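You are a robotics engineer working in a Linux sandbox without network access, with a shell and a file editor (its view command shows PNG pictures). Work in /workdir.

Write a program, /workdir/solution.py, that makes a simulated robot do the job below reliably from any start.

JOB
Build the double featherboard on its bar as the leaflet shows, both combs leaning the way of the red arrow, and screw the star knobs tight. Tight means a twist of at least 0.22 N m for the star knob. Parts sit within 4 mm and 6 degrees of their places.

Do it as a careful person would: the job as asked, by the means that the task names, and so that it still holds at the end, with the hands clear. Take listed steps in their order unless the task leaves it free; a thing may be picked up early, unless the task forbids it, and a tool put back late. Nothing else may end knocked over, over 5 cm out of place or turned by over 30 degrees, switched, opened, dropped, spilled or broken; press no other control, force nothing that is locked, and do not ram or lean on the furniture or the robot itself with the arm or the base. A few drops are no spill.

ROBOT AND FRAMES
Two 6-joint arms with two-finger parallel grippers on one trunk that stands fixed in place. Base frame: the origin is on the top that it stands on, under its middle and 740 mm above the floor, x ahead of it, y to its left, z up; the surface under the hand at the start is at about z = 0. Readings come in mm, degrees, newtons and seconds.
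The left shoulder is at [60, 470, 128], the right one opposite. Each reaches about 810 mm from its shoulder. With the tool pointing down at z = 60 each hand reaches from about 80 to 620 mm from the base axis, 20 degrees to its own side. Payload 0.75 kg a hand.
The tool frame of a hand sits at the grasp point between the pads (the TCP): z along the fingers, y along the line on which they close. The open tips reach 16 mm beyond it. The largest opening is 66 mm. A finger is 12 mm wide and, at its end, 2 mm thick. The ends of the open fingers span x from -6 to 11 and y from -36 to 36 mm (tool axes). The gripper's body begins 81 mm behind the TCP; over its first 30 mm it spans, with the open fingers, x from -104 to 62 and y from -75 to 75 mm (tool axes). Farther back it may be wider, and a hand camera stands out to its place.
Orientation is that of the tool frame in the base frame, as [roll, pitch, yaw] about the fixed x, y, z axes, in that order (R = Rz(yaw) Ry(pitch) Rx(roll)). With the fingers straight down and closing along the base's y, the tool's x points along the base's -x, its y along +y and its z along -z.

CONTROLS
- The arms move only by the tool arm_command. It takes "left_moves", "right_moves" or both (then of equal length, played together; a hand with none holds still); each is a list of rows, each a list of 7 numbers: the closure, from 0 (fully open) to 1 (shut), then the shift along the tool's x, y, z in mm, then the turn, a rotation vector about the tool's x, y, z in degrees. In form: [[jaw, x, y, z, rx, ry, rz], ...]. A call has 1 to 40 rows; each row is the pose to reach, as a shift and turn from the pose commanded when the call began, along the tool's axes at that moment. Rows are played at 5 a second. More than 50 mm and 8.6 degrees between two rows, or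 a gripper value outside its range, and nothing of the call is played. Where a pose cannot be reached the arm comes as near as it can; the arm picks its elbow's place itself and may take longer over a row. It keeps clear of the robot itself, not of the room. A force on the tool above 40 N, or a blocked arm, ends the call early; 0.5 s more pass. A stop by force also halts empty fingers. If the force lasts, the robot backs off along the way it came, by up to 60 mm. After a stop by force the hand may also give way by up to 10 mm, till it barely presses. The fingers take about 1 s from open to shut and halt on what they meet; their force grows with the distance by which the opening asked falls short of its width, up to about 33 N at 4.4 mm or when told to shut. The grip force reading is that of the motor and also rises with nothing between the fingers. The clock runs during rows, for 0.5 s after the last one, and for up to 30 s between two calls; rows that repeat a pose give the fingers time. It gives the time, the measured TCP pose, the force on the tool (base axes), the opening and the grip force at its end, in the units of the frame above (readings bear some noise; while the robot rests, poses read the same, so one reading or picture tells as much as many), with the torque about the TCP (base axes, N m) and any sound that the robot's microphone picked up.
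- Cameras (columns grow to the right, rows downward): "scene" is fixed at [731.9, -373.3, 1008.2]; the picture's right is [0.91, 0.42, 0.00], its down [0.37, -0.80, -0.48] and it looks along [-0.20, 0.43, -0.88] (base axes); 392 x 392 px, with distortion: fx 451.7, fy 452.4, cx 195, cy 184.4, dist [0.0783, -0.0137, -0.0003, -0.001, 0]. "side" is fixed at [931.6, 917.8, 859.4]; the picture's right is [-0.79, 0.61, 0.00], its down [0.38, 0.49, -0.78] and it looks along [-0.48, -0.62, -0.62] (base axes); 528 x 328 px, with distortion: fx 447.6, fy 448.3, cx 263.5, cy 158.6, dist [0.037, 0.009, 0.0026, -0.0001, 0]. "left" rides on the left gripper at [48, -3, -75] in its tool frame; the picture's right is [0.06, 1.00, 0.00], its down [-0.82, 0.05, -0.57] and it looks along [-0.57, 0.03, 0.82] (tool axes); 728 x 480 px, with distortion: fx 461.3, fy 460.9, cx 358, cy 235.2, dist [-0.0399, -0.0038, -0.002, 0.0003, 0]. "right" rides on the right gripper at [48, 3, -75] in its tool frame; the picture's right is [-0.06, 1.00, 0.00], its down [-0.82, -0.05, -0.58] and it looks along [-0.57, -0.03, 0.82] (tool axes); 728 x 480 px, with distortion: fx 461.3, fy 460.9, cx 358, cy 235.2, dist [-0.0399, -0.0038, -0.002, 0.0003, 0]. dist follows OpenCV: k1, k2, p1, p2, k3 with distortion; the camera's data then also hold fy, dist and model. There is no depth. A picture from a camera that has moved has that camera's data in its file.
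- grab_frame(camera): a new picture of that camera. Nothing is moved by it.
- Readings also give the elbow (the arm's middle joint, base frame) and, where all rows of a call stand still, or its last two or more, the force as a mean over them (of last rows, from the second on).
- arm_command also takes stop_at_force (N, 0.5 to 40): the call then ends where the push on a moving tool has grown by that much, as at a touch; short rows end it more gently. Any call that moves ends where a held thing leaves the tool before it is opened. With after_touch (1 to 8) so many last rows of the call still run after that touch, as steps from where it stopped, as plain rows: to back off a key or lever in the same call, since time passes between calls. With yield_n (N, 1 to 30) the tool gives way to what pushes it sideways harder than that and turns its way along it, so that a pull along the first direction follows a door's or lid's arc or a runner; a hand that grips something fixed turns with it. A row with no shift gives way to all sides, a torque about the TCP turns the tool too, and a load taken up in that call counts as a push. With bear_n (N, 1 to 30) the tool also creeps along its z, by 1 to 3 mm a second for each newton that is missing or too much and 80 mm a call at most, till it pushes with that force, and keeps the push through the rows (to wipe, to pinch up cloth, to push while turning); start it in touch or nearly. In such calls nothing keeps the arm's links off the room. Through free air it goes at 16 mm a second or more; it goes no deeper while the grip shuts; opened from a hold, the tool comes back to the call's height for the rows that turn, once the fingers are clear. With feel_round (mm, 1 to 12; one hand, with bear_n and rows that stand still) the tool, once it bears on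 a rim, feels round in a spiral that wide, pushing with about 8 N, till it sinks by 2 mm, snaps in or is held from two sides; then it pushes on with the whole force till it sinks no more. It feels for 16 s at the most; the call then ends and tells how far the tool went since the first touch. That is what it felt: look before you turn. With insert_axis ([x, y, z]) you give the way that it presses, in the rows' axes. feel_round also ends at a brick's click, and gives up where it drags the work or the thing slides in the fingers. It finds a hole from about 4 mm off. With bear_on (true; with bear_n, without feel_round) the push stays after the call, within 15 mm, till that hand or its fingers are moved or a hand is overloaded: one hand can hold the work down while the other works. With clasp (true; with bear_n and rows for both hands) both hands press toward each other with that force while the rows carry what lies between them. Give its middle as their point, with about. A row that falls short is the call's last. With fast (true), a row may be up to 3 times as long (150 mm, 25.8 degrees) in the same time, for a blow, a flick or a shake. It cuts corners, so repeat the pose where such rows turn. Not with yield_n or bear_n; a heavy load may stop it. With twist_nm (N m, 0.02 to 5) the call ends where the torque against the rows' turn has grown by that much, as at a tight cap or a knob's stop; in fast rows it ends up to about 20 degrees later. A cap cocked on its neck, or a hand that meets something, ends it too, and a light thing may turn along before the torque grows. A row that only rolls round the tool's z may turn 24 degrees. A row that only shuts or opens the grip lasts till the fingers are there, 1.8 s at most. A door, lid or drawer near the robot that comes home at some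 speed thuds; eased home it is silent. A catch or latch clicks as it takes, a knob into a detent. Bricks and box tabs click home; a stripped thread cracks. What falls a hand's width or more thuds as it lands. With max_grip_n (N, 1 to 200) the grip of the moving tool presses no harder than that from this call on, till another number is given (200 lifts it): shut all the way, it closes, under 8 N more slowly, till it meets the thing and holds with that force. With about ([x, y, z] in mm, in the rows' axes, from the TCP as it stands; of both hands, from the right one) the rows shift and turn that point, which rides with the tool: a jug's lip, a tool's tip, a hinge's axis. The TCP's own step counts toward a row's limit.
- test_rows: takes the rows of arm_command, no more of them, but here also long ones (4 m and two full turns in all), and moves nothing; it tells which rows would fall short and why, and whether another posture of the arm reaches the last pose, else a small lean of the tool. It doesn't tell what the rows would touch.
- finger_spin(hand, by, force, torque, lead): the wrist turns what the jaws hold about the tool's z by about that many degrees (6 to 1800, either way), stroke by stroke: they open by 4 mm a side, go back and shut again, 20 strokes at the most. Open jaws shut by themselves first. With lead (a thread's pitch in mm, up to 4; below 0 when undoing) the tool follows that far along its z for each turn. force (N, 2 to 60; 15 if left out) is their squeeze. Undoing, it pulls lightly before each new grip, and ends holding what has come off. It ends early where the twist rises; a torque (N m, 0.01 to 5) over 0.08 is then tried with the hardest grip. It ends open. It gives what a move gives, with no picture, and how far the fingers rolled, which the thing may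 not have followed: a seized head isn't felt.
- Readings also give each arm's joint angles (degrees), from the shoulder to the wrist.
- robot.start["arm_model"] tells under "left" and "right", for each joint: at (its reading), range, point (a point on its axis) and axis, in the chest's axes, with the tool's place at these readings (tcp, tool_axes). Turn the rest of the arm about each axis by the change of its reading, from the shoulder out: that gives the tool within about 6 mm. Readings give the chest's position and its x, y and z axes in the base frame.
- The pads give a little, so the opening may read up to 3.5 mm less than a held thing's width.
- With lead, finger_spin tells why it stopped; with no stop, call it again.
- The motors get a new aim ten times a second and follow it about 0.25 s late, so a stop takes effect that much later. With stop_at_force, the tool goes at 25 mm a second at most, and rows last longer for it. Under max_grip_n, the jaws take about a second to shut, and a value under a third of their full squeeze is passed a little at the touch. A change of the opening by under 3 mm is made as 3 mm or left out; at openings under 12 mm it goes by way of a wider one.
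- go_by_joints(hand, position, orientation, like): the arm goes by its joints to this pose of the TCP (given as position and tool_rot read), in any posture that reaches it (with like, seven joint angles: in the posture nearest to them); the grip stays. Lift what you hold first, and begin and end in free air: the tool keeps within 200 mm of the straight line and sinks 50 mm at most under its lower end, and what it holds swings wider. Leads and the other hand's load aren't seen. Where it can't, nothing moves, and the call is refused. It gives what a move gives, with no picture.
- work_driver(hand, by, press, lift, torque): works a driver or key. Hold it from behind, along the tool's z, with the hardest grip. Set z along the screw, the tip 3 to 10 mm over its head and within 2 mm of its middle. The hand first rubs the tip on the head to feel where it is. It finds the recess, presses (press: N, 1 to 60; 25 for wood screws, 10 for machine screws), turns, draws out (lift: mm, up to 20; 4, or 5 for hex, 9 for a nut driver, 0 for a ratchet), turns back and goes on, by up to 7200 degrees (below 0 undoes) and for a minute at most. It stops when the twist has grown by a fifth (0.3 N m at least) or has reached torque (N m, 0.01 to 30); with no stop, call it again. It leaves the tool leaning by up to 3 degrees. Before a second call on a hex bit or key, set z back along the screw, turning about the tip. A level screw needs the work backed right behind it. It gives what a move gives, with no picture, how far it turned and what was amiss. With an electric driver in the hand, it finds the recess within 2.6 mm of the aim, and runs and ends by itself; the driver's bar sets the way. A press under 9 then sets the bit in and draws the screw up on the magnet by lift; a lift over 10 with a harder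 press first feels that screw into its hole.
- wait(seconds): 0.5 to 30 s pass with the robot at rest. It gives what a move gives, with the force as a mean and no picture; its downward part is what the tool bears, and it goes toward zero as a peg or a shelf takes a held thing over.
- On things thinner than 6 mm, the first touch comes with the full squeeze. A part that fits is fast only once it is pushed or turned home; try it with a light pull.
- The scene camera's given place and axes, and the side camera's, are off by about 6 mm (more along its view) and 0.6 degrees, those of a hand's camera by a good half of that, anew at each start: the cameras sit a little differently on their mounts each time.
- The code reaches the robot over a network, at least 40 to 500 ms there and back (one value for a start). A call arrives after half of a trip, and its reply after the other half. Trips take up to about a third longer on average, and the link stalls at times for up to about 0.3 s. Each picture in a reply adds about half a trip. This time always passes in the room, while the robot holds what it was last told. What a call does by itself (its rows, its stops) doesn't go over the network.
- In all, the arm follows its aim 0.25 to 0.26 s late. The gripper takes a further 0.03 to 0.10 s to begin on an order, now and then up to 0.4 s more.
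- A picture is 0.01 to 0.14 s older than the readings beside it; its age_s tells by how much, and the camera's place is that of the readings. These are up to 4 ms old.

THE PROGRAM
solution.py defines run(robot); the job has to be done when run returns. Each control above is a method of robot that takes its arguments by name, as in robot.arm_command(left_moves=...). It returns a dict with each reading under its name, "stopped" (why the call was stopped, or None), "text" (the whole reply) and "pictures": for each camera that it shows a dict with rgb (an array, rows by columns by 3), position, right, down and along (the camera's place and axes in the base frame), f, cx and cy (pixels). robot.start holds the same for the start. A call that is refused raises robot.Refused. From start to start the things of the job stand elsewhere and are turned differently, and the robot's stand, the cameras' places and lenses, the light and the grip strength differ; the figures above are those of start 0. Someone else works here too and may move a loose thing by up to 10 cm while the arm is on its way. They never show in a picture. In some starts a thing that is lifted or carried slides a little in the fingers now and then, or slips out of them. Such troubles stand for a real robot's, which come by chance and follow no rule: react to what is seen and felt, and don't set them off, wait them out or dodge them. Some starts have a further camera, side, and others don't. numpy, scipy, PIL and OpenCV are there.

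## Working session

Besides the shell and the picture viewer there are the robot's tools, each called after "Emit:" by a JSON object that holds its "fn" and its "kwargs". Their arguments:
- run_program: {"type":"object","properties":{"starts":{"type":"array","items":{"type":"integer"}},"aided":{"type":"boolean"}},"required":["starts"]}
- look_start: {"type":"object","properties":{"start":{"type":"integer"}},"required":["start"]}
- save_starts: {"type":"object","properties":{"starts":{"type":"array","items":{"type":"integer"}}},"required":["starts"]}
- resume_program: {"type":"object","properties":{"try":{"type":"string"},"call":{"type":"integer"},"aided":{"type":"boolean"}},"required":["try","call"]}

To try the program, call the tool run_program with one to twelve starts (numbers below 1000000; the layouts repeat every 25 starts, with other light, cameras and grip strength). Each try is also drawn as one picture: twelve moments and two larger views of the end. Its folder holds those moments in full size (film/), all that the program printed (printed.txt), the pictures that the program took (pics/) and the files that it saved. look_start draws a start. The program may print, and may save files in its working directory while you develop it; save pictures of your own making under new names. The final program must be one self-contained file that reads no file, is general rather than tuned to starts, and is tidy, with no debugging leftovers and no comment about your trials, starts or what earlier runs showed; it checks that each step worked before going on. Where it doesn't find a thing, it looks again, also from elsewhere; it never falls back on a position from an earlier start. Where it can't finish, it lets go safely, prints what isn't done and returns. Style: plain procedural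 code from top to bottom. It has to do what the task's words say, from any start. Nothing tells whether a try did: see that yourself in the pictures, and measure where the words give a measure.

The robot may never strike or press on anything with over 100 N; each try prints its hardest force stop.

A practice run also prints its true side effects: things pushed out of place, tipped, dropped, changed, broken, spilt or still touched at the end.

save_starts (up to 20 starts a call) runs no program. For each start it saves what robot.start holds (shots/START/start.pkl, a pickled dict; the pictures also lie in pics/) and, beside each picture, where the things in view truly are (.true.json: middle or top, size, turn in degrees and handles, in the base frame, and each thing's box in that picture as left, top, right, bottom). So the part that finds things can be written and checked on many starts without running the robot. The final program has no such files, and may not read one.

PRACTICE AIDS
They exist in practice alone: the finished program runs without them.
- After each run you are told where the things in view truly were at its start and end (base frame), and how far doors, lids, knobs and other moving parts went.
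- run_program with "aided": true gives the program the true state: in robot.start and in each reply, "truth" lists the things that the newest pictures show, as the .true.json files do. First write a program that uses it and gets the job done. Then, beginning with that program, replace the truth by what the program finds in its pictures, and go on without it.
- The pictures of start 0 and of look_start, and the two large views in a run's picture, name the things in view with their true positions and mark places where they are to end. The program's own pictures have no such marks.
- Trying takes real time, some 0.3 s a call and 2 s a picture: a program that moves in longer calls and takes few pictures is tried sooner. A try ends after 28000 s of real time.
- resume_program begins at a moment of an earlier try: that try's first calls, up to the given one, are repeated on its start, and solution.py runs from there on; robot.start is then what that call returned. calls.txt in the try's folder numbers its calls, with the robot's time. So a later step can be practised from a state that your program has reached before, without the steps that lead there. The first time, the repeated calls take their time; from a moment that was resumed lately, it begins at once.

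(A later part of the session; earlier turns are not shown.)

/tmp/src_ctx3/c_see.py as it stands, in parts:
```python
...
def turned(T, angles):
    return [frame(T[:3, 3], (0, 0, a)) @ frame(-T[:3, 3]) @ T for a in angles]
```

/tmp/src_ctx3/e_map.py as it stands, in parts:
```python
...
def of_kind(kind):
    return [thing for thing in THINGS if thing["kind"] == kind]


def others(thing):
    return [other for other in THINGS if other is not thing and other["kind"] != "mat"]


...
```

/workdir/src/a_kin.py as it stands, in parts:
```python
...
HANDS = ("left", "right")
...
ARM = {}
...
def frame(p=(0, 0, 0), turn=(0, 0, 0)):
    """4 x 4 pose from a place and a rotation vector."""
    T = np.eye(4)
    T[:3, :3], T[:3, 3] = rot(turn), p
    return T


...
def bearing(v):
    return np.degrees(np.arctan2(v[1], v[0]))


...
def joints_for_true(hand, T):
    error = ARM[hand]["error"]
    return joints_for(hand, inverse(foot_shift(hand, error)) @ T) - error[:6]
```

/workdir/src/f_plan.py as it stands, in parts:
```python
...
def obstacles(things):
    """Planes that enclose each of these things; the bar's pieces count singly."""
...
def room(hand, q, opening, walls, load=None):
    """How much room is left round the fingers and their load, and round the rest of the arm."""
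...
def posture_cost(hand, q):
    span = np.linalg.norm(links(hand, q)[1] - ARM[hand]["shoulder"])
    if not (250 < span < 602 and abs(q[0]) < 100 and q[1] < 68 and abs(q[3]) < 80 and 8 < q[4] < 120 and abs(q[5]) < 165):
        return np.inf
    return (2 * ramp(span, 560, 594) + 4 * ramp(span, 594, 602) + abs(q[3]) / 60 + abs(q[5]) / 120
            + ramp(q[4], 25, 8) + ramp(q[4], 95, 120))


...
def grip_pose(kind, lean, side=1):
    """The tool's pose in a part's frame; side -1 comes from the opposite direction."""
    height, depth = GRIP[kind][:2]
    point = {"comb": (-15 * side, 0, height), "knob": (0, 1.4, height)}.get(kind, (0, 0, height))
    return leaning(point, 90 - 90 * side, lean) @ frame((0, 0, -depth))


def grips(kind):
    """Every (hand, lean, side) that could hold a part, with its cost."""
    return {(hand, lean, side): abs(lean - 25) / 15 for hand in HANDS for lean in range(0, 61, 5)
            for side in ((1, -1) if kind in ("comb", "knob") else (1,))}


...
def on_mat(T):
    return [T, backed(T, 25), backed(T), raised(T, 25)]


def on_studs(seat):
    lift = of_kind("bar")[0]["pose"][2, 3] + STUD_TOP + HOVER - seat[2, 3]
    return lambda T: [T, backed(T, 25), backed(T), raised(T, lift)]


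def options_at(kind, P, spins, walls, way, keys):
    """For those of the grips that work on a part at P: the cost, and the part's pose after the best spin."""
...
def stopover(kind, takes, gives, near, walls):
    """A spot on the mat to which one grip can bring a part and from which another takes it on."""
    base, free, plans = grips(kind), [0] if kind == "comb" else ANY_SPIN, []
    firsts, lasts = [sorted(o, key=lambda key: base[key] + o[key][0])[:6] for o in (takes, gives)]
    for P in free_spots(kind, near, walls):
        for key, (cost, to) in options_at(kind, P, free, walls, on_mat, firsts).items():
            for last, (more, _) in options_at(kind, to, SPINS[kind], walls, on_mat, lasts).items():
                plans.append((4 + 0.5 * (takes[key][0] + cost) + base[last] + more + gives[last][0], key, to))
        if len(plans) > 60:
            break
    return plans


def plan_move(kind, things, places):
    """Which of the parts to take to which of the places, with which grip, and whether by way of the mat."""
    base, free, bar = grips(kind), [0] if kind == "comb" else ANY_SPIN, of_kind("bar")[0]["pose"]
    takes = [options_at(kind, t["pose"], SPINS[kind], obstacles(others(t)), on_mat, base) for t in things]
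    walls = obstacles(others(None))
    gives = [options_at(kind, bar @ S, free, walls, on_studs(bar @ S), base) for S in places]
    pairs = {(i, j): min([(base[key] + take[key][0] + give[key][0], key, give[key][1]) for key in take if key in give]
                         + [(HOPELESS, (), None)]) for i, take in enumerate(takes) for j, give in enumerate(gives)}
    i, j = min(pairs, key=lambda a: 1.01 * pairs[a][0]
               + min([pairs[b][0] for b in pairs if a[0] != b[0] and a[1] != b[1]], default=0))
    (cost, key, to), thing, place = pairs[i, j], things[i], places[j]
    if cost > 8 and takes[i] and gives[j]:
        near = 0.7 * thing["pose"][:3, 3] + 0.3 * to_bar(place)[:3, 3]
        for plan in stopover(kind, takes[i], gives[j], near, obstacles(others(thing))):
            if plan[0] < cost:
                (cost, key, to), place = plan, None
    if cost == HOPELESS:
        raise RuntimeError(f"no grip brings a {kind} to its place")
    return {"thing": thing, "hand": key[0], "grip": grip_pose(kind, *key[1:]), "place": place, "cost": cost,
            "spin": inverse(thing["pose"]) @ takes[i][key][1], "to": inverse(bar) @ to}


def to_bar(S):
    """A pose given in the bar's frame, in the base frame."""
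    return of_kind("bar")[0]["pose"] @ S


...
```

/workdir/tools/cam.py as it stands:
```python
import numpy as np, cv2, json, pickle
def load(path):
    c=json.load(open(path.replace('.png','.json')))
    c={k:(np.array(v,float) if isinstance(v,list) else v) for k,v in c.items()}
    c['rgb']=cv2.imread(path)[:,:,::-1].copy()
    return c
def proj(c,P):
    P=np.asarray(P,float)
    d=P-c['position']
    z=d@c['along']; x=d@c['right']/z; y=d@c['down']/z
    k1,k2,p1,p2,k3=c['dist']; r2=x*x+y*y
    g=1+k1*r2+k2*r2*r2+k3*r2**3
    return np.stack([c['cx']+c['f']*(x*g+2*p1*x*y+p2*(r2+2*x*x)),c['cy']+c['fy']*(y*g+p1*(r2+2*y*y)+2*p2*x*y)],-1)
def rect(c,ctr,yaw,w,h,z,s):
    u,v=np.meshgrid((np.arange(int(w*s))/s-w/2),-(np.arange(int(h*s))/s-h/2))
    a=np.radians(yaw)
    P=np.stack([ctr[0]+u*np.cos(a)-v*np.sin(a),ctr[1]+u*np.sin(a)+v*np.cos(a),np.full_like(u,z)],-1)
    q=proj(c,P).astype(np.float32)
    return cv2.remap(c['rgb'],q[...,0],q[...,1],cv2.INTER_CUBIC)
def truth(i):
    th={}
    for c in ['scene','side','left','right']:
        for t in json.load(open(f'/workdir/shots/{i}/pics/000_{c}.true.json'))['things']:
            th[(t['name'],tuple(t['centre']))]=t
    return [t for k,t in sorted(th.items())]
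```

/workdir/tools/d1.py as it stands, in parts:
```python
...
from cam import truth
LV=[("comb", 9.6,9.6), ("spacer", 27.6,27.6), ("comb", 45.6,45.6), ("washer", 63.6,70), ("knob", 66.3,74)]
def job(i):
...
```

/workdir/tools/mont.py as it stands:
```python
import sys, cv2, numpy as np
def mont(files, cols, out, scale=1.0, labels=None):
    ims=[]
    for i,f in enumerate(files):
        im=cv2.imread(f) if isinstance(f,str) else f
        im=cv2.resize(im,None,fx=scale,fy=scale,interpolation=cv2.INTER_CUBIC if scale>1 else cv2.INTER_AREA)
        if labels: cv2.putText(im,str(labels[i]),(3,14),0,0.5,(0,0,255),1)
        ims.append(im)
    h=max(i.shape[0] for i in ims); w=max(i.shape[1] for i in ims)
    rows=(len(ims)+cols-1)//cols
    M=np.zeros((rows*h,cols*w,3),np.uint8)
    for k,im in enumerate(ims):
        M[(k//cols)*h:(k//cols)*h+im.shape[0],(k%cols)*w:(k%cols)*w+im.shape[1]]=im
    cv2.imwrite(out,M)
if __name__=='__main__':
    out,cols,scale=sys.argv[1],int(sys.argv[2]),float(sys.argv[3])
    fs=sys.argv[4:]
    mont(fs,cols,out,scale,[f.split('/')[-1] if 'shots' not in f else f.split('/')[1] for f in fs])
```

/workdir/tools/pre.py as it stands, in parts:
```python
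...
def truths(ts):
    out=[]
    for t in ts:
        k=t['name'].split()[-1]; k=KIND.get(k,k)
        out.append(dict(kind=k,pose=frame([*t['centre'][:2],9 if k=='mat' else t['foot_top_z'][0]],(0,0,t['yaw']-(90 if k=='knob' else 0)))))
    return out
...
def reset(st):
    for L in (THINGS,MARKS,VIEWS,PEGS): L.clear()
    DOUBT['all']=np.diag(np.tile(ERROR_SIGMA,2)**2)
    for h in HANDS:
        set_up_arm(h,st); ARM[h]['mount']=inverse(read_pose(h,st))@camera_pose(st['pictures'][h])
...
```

```bash
cd /workdir; sed -i 's/("washer", 63.6,70)/("washer", 63.6,73)/' tools/d1.py; cat > tools/d3.py <<'E'
exec(open('/workdir/tools/pre.py').read())
from cam import truth
for i,kind in [(7,'comb'),(8,'comb'),(13,'comb'),(22,'comb'),(23,'comb'),(10,'knob'),(14,'knob')]:
    st=pickle.load(open(f'shots/{i}/start.pkl','rb')); reset(st)
    for t in truths(truth(i)): THINGS.append(t)
    for t in of_kind(kind):
        w=obstacles(others(t)); o=options_at(kind,t['pose'],SPINS[kind],w,on_mat,grips(kind))
        if len(o)<3:
            P=t['pose']; print(i,kind,P[:3,3].round(),round(bearing(P[:3,0])),{k:round(v[0],1) for k,v in o.items()})
            h=min(HANDS,key=lambda h:np.linalg.norm(P[:3,3]-ARM[h]['shoulder']))
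            print('   dist',np.linalg.norm((P[:3,3]-ARM[h]['shoulder'])[:2]).round(),'bearing',round(bearing(P[:3,3]-ARM[h]['shoulder'])))
            for lean in ((0,10,25,40) if kind=='comb' else (50,55,60)):
              for side in (1,-1):
                A=min(turned(P,SPINS[kind]),key=lambda A:posture_cost(h,joints_for_true(h,A@grip_pose(kind,lean,side)))-side*A[:3,0]@(P[:3,3]-ARM[h]['shoulder'])/100)
                qs=[joints_for_true(h,T) for T in on_mat(A@grip_pose(kind,lean,side))]
                c=[posture_cost(h,q) for q in qs]
                if min(c)<np.inf or kind=='knob': print('    ',lean,side,qs[0].round(),np.round(c,1),np.array([room(h,q,GRIP[kind][2],w) for q in qs]).round().T.tolist())
E
OMP_NUM_THREADS=1 python tools/d3.py
```

```text
10 knob [671.   8.   9.] 39 {}
   dist 766.0 bearing -37
     50 1 [-49.  77.  11.  50.  90. -87.] [inf inf inf inf] [[-1.0, -2.0, -2.0, 6.0], [-56.0, -60.0, -60.0, -55.0]]
     50 -1 [-26.  77.  11. -48. 110. 105.] [inf inf inf inf] [[-11.0, -2.0, 8.0, -3.0], [-7.0, -1.0, 8.0, -3.0]]
     55 1 [-50.  78.  11.  55.  90. -88.] [inf inf inf inf] [[3.0, -2.0, 0.0, 6.0], [-60.0, -64.0, -60.0, -59.0]]
     55 -1 [-26.  78.  11. -53. 111. 104.] [inf inf inf inf] [[-7.0, -2.0, 10.0, -2.0], [-8.0, -1.0, 7.0, -3.0]]
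     60 1 [-38.  65.  38.  16.  17. -18.] [2.6 1.9 inf 2.4] [[6.0, 18.0, 28.0, 26.0], [-21.0, -15.0, -3.0, -19.0]]
     60 -1 [-25.  79.  11. -57. 112. 104.] [inf inf inf inf] [[-3.0, -1.0, 11.0, -3.0], [-8.0, -2.0, 7.0, -4.0]]
14 knob [677. -32.   9.] -90 {}
   dist 757.0 bearing 35
     50 1 [ 44.  77.  11. -41. 124. 120.] [inf inf inf inf] [[-10.0, -4.0, 4.0, 3.0], [7.0, 18.0, 33.0, 25.0]]
     50 -1 [ 24.  76.  11.  47.  73. -72.] [inf inf inf inf] [[2.0, 16.0, 37.0, 24.0], [13.0, 27.0, 33.0, 35.0]]
     55 1 [ 44.  78.  11. -46. 126. 118.] [inf inf inf inf] [[-9.0, -2.0, 8.0, 5.0], [3.0, 12.0, 25.0, 20.0]]
     55 -1 [ 24.  78.  11.  52.  72. -75.] [inf inf inf inf] [[4.0, 17.0, 36.0, 26.0], [5.0, 19.0, 21.0, 28.0]]
     60 1 [ 30.  66.  37.  49.  28. -58.] [3.1 2.2 1.8 3. ] [[6.0, 18.0, 36.0, 31.0], [-2.0, 11.0, 24.0, 23.0]]
     60 -1 [ 40.  66.  38. -48.  26.  57.] [3.  2.2 1.9 2.9] [[6.0, 18.0, 35.0, 31.0], [-2.0, 11.0, 3.0, 23.0]]
```

```bash
cd /workdir; cat > tools/d3.py <<'E'
exec(open('/workdir/tools/pre.py').read())
from cam import truth
for i in (7,8,13,22,1):
    st=pickle.load(open(f'shots/{i}/start.pkl','rb')); reset(st); kind='comb'
    for t in truths(truth(i)): THINGS.append(t)
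    print(i,'bar',of_kind('bar')[0]['pose'][:3,3],'leaflet',of_kind('leaflet')[0]['pose'][:3,3])
    for t in of_kind(kind):
        w=obstacles(others(t)); o=options_at(kind,t['pose'],SPINS[kind],w,on_mat,grips(kind)); P=t['pose']
        print('  take',P[:3,3].round(),round(bearing(P[:3,0])),' '.join('%s%d%+d:%.0f'%(k[0][0],k[1],k[2],v[0]) for k,v in o.items()))
    for z in (9.6,45.6):
        S=to_bar(frame((0,6.8,z))); w=obstacles([t for t in others(None) if t['kind']!='comb'])
        o=options_at(kind,S,[0],w,on_studs(S),grips(kind))
        print('  give',' '.join('%s%d%+d:%.0f'%(k[0][0],k[1],k[2],v[0]) for k,v in o.items()))
    if i in (22,1):
      S=to_bar(frame((0,6.8,9.6)))
      for h,side in (('left',-1),('right',1)):
        for lean in (10,25,40):
            qs=[joints_for_true(h,T) for T in on_studs(S)(S@grip_pose(kind,lean,side))]
            print('    ',h,lean,qs[0].round(),np.round([posture_cost(h,q) for q in qs],1),np.array([room(h,q,66,w) for q in qs]).round().T.tolist())
E
OMP_NUM_THREADS=1 python tools/d3.py
```

```text
7 bar [505.  45.   9.] leaflet [210. -15.   0.]
  take [ 438. -255.    9.] -14 r0+1:1 r0-1:2 r5+1:1 r5-1:2 r10+1:1 r10-1:2 r15+1:2 r15-1:2 r20+1:2 r25+1:2 r30+1:3 r35+1:5
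  take [476. 359.   9.] 7 l0+1:1 l0-1:2 l5+1:1 l5-1:2 l10+1:1 l10-1:2 l15+1:1 l15-1:2 l20+1:1 l25+1:2 l30+1:2 l35+1:3 l40+1:3
  give l15-1:7 l20-1:4 l25-1:3 l30-1:2 l35-1:2 l40-1:3 l45-1:3 l50-1:3 l55-1:5 l60-1:6 r40+1:4 r45+1:4 r50+1:3 r55+1:4 r60+1:6
  give l15-1:6 l20-1:2 l25-1:2 l30-1:1 l35-1:1 l40-1:1 l45-1:2 l50-1:2 l55-1:2 l60-1:2 r40+1:3 r45+1:2 r50+1:2 r55+1:2 r60+1:2
8 bar [505.  45.   9.] leaflet [248. -19.   0.]
  take [433. 337.   9.] -177 l0+1:2 l0-1:1 l5+1:2 l5-1:1 l10+1:2 l10-1:1 l15+1:2 l15-1:1 l20-1:1 l25-1:2 l30-1:2 l35-1:3
  take [ 440. -138.    9.] -82 r0+1:2 r0-1:1 r5+1:2 r5-1:1 r10+1:2 r10-1:1 r15+1:3 r15-1:2 r20-1:2 r25-1:2 r30-1:2 r35-1:2 r40-1:3 r45-1:3 r50-1:4 r55-1:6
  give l15-1:7 l20-1:4 l25-1:3 l30-1:2 l35-1:2 l40-1:3 l45-1:3 l50-1:3 l55-1:5 l60-1:6 r40+1:5 r45+1:4 r50+1:3 r55+1:4 r60+1:6
  give l15-1:6 l20-1:2 l25-1:2 l30-1:1 l35-1:1 l40-1:1 l45-1:2 l50-1:2 l55-1:2 l60-1:2 r40+1:3 r45+1:2 r50+1:2 r55+1:2 r60+1:2
13 bar [455.  95.   9.] leaflet [166. 111.   0.]
  take [381. 371.   9.] -169 l0+1:2 l0-1:1 l5+1:2 l5-1:1 l10+1:2 l10-1:1 l15+1:2 l15-1:1 l20-1:2 l25-1:2
  take [ 397. -167.    9.] -168 r0+1:2 r0-1:1 r5+1:2 r5-1:1 r10+1:2 r10-1:1 r15+1:2 r15-1:1 r20-1:2 r25-1:2 r30-1:2 r35-1:2 r40-1:3
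  give l0+1:4 l0-1:2 l5+1:8 l5-1:1 l10-1:2 l15-1:2 l20-1:2 l25-1:2 l30-1:2 l35-1:3 l40-1:3 l45-1:3 l50-1:3 l55-1:5 r40+1:4 r45+1:4 r50+1:3 r55+1:4 r60+1:6
  give l0+1:3 l0-1:1 l5-1:0 l10-1:1 l15-1:1 l20-1:1 l25-1:1 l30-1:1 l35-1:1 l40-1:2 l45-1:2 l50-1:2 l55-1:2 l60-1:2 r40+1:3 r45+1:2 r50+1:2 r55+1:2 r60+1:2
22 bar [505.  45.   9.] leaflet [232.  28.   0.]
  take [ 412. -268.    9.] 173 r0+1:2 r0-1:1 r5+1:2 r5-1:1 r10+1:2 r10-1:1 r15+1:2 r15-1:1 r20-1:2 r25-1:2 r30-1:2 r35-1:3 r40-1:3
  take [444. 367.   9.] -8 l0+1:1 l5+1:1 l10+1:1 l15+1:1 l20+1:1 l25+1:1 l30+1:2
  give l15-1:7 l20-1:4 l25-1:3 l30-1:2 l35-1:2 l40-1:3 l45-1:3 l50-1:3 l55-1:5 l60-1:6 r40+1:5 r45+1:4 r50+1:3 r55+1:4 r60+1:6
  give l15-1:6 l20-1:2 l25-1:2 l30-1:1 l35-1:1 l40-1:1 l45-1:2 l50-1:2 l55-1:2 l60-1:2 r40+1:3 r45+1:2 r50+1:2 r55+1:2 r60+1:2
     left 10 [-40.  54.  41.  -8.  79.  51.] [2.1 2.2 2.5 inf] [[6.0, 23.0, 24.0, 40.0], [16.0, 20.0, 25.0, 7.0]]
     left 25 [-36.  45.  60. -23.  61.  62.] [0.9 0.9 0.9 1.8] [[5.0, 23.0, 23.0, 46.0], [18.0, 40.0, 72.0, 59.0]]
     left 40 [-32.  42.  72. -44.  51.  82.] [1.4 1.4 1.4 1.2] [[5.0, 23.0, 23.0, 47.0], [16.0, 40.0, 75.0, 85.0]]
     right 10 [ 47.  69.  11.   7.  92. -43.] [inf inf inf inf] [[-2.0, -2.0, 1.0, 20.0], [18.0, 39.0, 49.0, 54.0]]
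     right 25 [ 43.  70.  11.  18.  81. -47.] [inf inf inf inf] [[4.0, 23.0, 23.0, 27.0], [20.0, 40.0, 75.0, 68.0]]
     right 40 [ 40.  54.  48.  37.  55. -66.] [2.  1.6 1.2 3. ] [[5.0, 23.0, 23.0, 47.0], [16.0, 40.0, 75.0, 87.0]]
1 bar [505.  45.   9.] leaflet [209. -16.   0.]
  take [419. 342.   9.] -114 l0+1:1 l0-1:1 l5+1:2 l5-1:2 l10+1:2 l10-1:2 l15+1:2 l15-1:2 l20+1:2 l20-1:2 l25+1:2 l25-1:2 l30+1:2 l30-1:2 l35+1:3 l35-1:3 l40+1:3 l40-1:3 l45+1:3 l45-1:3 l50+1:4 l50-1:4 l55+1:5 l55-1:6
  take [ 456. -215.    9.] 79 r0+1:1 r0-1:2 r5+1:1 r5-1:2 r10+1:1 r10-1:2 r15+1:2 r15-1:2 r20+1:2 r25+1:2 r30+1:2 r35+1:2 r40+1:3 r45+1:3 r50+1:4
  give l15-1:7 l20-1:4 l25-1:3 l30-1:2 l35-1:2 l40-1:3 l45-1:3 l50-1:3 l55-1:5 l60-1:6 r40+1:5 r45+1:4 r50+1:3 r55+1:4 r60+1:6
  give l15-1:6 l20-1:2 l25-1:2 l30-1:1 l35-1:1 l40-1:1 l45-1:2 l50-1:2 l55-1:2 l60-1:2 r40+1:3 r45+1:2 r50+1:2 r55+1:2 r60+1:2
     left 10 [-40.  54.  41.  -8.  79.  51.] [2.1 2.2 2.5 inf] [[6.0, 23.0, 24.0, 40.0], [18.0, 43.0, 77.0, 85.0]]
     left 25 [-36.  45.  60. -23.  61.  62.] [0.9 0.9 0.9 1.8] [[5.0, 23.0, 23.0, 46.0], [18.0, 40.0, 75.0, 91.0]]
     left 40 [-32.  42.  72. -44.  51.  82.] [1.4 1.4 1.4 1.2] [[5.0, 23.0, 23.0, 47.0], [16.0, 40.0, 75.0, 87.0]]
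     right 10 [ 47.  69.  11.   7.  92. -43.] [inf inf inf inf] [[-2.0, -2.0, 1.0, 20.0], [-8.0, -2.0, 6.0, 11.0]]
     right 25 [ 43.  70.  11.  18.  81. -47.] [inf inf inf inf] [[4.0, 23.0, 23.0, 27.0], [4.0, 19.0, 36.0, 24.0]]
     right 40 [ 40.  54.  48.  37.  55. -66.] [2.  1.6 1.2 3. ] [[5.0, 23.0, 23.0, 47.0], [16.0, 40.0, 75.0, 54.0]]
```

```bash
cd /workdir; python - <<'E'
s=open('/workdir/src/f_plan.py').read()
s=s.replace("""    return {(hand, lean, side): abs(lean - 25) / 15 for hand in HANDS for lean in range(0, 61, 5)
""","""    return {(hand, lean, side): abs(lean - 25) / 15 for hand in HANDS for lean in (*range(0, 51, 5), 53, 56, 58)
""")
s=s.replace("""    firsts, lasts = [sorted(o, key=lambda key: base[key] + o[key][0])[:6] for o in (takes, gives)]
""","""    firsts, lasts = [[key for hand in HANDS for side in (1, -1) for key in
                      sorted([k for k in o if k[::2] == (hand, side)], key=lambda k: base[k] + o[k][0])[:3]]
                     for o in (takes, gives)]
""")
s=s.replace("""    walls = obstacles(others(None))
    gives =""","""    walls = obstacles([other for other in others(None) if all(other is not t for t in things)])
    gives =""")
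s=s.replace("if cost > 8 and","if cost > 11 and")
open('/workdir/src/f_plan.py','w').write(s)
E
time OMP_NUM_THREADS=1 python tools/d1.py
```

```text
 0 5s c:l15/5  s:l25/2 r25/2  c:r30/5  w:r25/2 l25/2  k:l25/1 [l20 0 72]l30/2 [r30 0 72]
 1 4s c:l30/5  s:l25/2 r30/3  c:r40/7  w:l25/2 r35/3  k:l30/1 [l20 0 72]l40/6 [l35 0 72]
 2 4s c:l5/5  s:l25/2 r35/3  c:r5/12>r40/6  w:l25/2 r35/3  k:l25/1 [l20 0 72]r50/5 [l20 0 72]
 3 4s c:l30/5  s:l25/2 r30/3  c:r40/6  w:l25/2 r35/3  k:l30/2 [l20 0 72]r35/2 [r40 0 72]
 4 4s c:l5/5  s:l25/2 r35/3  c:r40/7  w:l25/2 r30/4  k:l25/1 [l20 0 72]r35/3 [l20 0 72]
 5 4s c:l15/12>l35/6  s:l25/2 r35/3  c:r15/12>r40/6  w:l25/2 r35/3  k:r35/2 [r40 0 72]r50/8 [l25 -12 72]
 6 4s c:r25/4  s:l25/2 r25/2  c:l15/7  w:l25/2 r25/2  k:r25/1 [r20 0 72]l25/1 [l20 0 72]
 7 4s c:l15/10  s:l25/2 r30/3  c:r15/12>r40/6  w:l25/2 r30/3  k:l25/1 [l20 0 72]l45/7 [l35 0 72]
 8 4s c:l25/5  s:l25/2 r30/3  c:r0/12>r40/6  w:l25/2 r35/3  k:r40/3 [r45 12 72]l53/8 [l20 0 72]
 9 4s c:r40/8  s:l25/2 r30/3  c:l15/9  w:l25/2 r35/3  k:l40/3 [l20 0 72]r45/9 [r40 0 72]
10 3s c:l30/5  s:l25/2 r30/3  c:r40/6  w:l25/2 r35/3  k:r50/6 [r40 0 72]FAIL
11 4s c:l30/5  s:l25/2 r35/3  c:r40/7  w:l25/2 r35/3  k:l25/1 [l20 0 72]l45/4 [r40 0 72]
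12 4s c:l5/5  s:l25/2 r30/4  c:r5/12>l35/4  w:l25/2 r35/3  k:l25/1 [l20 0 72]l45/5 [l20 0 72]
13 4s c:l5/4  s:l25/2 r35/3  c:r5/12>r40/6  w:l25/2 r35/3  k:l30/3 [l20 0 72]r45/4 [l20 0 72]
14 4s c:l35/6  s:l25/2 r35/3  c:r5/12>r40/6  w:l25/2 r35/3  k:r35/2 [r40 0 72]r56/12 [l25 0 72]
15 3s c:r25/5  s:r25/2 l35/3  c:l45/7  w:r25/2 l35/3  k:l35/3 [r35 0 72]r45/5 [r20 0 72]
16 4s c:l5/4  s:l25/2 r35/3  c:r40/7  w:l25/2 r35/3  k:l30/2 [l20 0 72]l25/2 [l20 0 72]
17 4s c:r40/8  s:l25/2 r30/3  c:l15/9  w:l25/2 r30/3  k:r35/2 [r40 0 72]l45/6 [l20 0 72]
18 4s c:l5/4  s:l25/2 r35/3  c:r40/7  w:l25/2 r35/3  k:l25/1 [l20 0 72]l40/2 [l20 0 72]
19 4s c:l30/5  s:l25/2 r35/4  c:r40/7  w:l25/2 r35/3  k:l40/5 [l20 0 72]r50/8 [r40 0 72]
20 4s c:l5/3  s:l25/2 r30/4  c:r15/11>l35/4  w:l25/2 r35/3  k:l25/1 [l20 0 72]r53/8 [l20 0 72]
21 3s c:l30/5  s:l25/2 r30/3  c:r40/7  w:l25/2 r30/3  k:l40/3 [l20 0 72]l45/7 [l35 0 72]
22 4s c:r5/13>r40/8  s:l25/2 r30/3  c:l15/9>l25/4  w:l25/2 r35/3  k:r30/2 [r40 0 72]l50/6 [l20 0 72]
23 4s c:l30/5  s:l25/2 r30/3  c:r15/12>r40/6  w:l25/2 r35/3  k:r35/2 [r40 0 72]l40/4 [l20 0 72]
24 4s c:l5/4  s:l25/2 r35/3  c:r5/12>l40/3  w:l25/2 r35/3  k:l40/5 [l20 0 72]r50/7 [l20 0 72]
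real	0m51.763s
user	1m36.530s
sys	0m1.847s
```

```bash
cd /workdir; cat > tools/d3.py <<'E'
exec(open('/workdir/tools/pre.py').read())
from cam import truth
for i in range(25):
    print(i,[(round(t['pose'][0,3]),round(t['pose'][1,3]),round(min(np.linalg.norm((t['pose'][:3,3]-[60,s,0])[:2]) for s in (470,-470)))) for t in truths(truth(i)) if t['kind']=='knob'],end=';')
print()
i=10
st=pickle.load(open(f'shots/{i}/start.pkl','rb')); reset(st); kind='knob'
for t in truths(truth(i)):
    if t['kind'] in ('mat','bar','leaflet','knob'): THINGS.append(t)
print(of_kind('bar')[0]['pose'][:3,3])
t=max(of_kind(kind),key=lambda t:t['pose'][0,3]); P=t['pose']
for w in (obstacles(others(t)),obstacles(of_kind('bar')),obstacles(of_kind('leaflet'))):
  for lean in (53,56,58):
    h='left'; A=min(turned(P,SPINS[kind]),key=lambda A:-A[:3,0]@(P[:3,3]-ARM[h]['shoulder']))
    qs=[joints_for_true(h,T) for T in on_mat(A@grip_pose(kind,lean,1))]
    print('    ',lean,qs[0].round(),np.round([posture_cost(h,q) for q in qs],1),np.array([room(h,q,GRIP[kind][2],w) for q in qs]).round().T.tolist())
E
OMP_NUM_THREADS=1 python tools/d3.py
```

```text
0 [(583, 146, 615), (640, 219, 632)];1 [(639, 167, 653), (640, 53, 714)];2 [(590, 401, 534), (635, -9, 737)];3 [(562, -295, 532), (635, 154, 656)];4 [(458, -251, 454), (601, 163, 622)];5 [(608, -286, 578), (651, -24, 740)];6 [(557, 152, 590), (638, -289, 606)];7 [(622, 351, 574), (651, 50, 725)];8 [(703, -229, 687), (713, 94, 754)];9 [(636, -7, 739), (670, 163, 683)];10 [(671, 8, 766), (677, -60, 741)];11 [(681, 307, 642), (705, 139, 725)];12 [(626, 384, 572), (666, 78, 722)];13 [(581, -6, 698), (591, 57, 673)];14 [(677, -204, 672), (677, -32, 757)];15 [(551, 281, 526), (705, -132, 728)];16 [(510, 214, 518), (652, 225, 641)];17 [(565, -130, 609), (669,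 67, 730)];18 [(607, 213, 604), (650, 136, 678)];19 [(635, 72, 699), (642, -11, 741)];20 [(656, -6, 755), (660, 269, 633)];21 [(650, 51, 724), (656, 151, 676)];22 [(549, -308, 515), (677, 64, 739)];23 [(658, -230, 644), (716, 221, 702)];24 [(647, 74, 708), (659, -50, 732)];
[505.  45.   9.]
     53 [-42.  77.  11.  10.  40. -13.] [inf inf inf inf] [[-5.0, -1.0, 19.0, 4.0], [-39.0, -38.0, -36.0, -36.0]]
     56 [-42.  78.  11.  12.  36. -14.] [inf inf 4.1 inf] [[-8.0, -1.0, 17.0, 6.0], [-40.0, -39.0, -29.0, -37.0]]
     58 [-42.  78.  11.  13.  33. -15.] [inf inf 2.4 inf] [[-8.0, 0.0, 15.0, 8.0], [-41.0, -40.0, -28.0, -38.0]]
     53 [-42.  77.  11.  10.  40. -13.] [inf inf inf inf] [[4.0, 19.0, 41.0, 27.0], [9.0, 19.0, 26.0, 25.0]]
     56 [-42.  78.  11.  12.  36. -14.] [inf inf 4.1 inf] [[5.0, 18.0, 39.0, 28.0], [2.0, 15.0, 20.0, 22.0]]
     58 [-42.  78.  11.  13.  33. -15.] [inf inf 2.4 inf] [[5.0, 18.0, 37.0, 29.0], [-2.0, 10.0, 16.0, 19.0]]
     53 [-42.  77.  11.  10.  40. -13.] [inf inf inf inf] [[4.0, 19.0, 41.0, 27.0], [-39.0, -38.0, -36.0, -36.0]]
     56 [-42.  78.  11.  12.  36. -14.] [inf inf 4.1 inf] [[5.0, 18.0, 39.0, 28.0], [-40.0, -39.0, -29.0, -37.0]]
     58 [-42.  78.  11.  13.  33. -15.] [inf inf 2.4 inf] [[5.0, 18.0, 37.0, 29.0], [-41.0, -40.0, -28.0, -38.0]]
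```

View /workdir/shots/10/pics/000_scene.png

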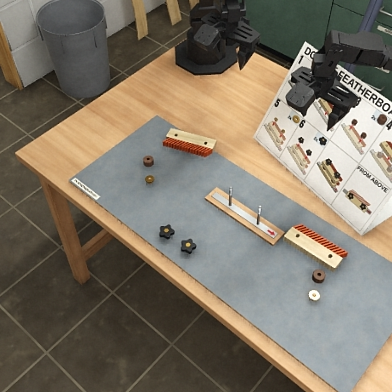

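```bash
cd /workdir; cat > tools/d3.py <<'E'
exec(open('/workdir/tools/pre.py').read())
from cam import truth
i=10
st=pickle.load(open(f'shots/{i}/start.pkl','rb')); reset(st); kind='knob'
for t in truths(truth(i)):
    if t['kind'] in ('mat','bar','leaflet','knob'): THINGS.append(t)
print(of_kind('leaflet')[0]['pose'][:3,3],bearing(of_kind('leaflet')[0]['pose'][:3,0]))
t=max(of_kind(kind),key=lambda t:t['pose'][1,3]); P=t['pose']
for h in HANDS:
 for w in (obstacles(of_kind('bar')),obstacles(of_kind('leaflet'))):
  for lean in (53,56,58):
    side,A=min([(s,A) for s in (1,-1) for A in turned(P,SPINS[kind])],key=lambda a:-a[0]*a[1][:3,0]@(P[:3,3]-ARM[h]['shoulder']))
    qs=[joints_for_true(h,T) for T in on_mat(A@grip_pose(kind,lean,side))]
    print('    ',h,lean,qs[0].round(1),np.round([posture_cost(h,q) for q in qs],1),np.array([room(h,q,GRIP[kind][2],w) for q in qs]).round().T.tolist())
E
OMP_NUM_THREADS=1 python tools/d3.py
```

```text
[217. 113.   0.] 77.0
     left 53 [-38.1  71.4  22.2   7.3  33.7  -9.1] [inf 1.7 0.6 inf] [[5.0, 20.0, 31.0, 30.0], [10.0, 18.0, 15.0, 35.0]]
     left 56 [-38.1  67.8  31.2   9.9  25.5 -11.8] [3.6 1.7 1.1 4.1] [[5.0, 19.0, 30.0, 30.0], [5.0, 11.0, 9.0, 29.0]]
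     left 58 [-38.2  66.4  35.1  12.3  21.  -14.2] [2.5 1.7 1.5 2.3] [[6.0, 19.0, 29.0, 31.0], [1.0, 6.0, 3.0, 23.0]]
     left 53 [-38.1  71.4  22.2   7.3  33.7  -9.1] [inf 1.7 0.6 inf] [[5.0, 20.0, 41.0, 30.0], [-25.0, -17.0, 1.0, -25.0]]
     left 56 [-38.1  67.8  31.2   9.9  25.5 -11.8] [3.6 1.7 1.1 4.1] [[5.0, 19.0, 39.0, 30.0], [-23.0, -16.0, 4.0, -21.0]]
     left 58 [-38.2  66.4  35.1  12.3  21.  -14.2] [2.5 1.7 1.5 2.3] [[6.0, 19.0, 37.0, 31.0], [-22.0, -15.0, 6.0, -20.0]]
     right 53 [37.9 76.9 11.2  1.4 38.9 -1.7] [inf 2.  0.7 inf] [[5.0, 20.0, 30.0, 29.0], [10.0, 22.0, 17.0, 31.0]]
     right 56 [37.9 77.7 11.2  1.6 35.1 -1.9] [inf 1.8 0.7 inf] [[5.0, 19.0, 28.0, 30.0], [5.0, 19.0, 16.0, 30.0]]
     right 58 [37.9 72.  23.8  2.1 26.2 -2.5] [inf 1.8 0.9 inf] [[6.0, 19.0, 27.0, 31.0], [2.0, 15.0, 15.0, 27.0]]
     right 53 [37.9 76.9 11.2  1.4 38.9 -1.7] [inf 2.  0.7 inf] [[5.0, 20.0, 41.0, 29.0], [10.0, 25.0, 47.0, 35.0]]
     right 56 [37.9 77.7 11.2  1.6 35.1 -1.9] [inf 1.8 0.7 inf] [[5.0, 19.0, 39.0, 30.0], [5.0, 19.0, 39.0, 30.0]]
     right 58 [37.9 72.  23.8  2.1 26.2 -2.5] [inf 1.8 0.9 inf] [[6.0, 19.0, 37.0, 31.0], [2.0, 15.0, 34.0, 27.0]]
```

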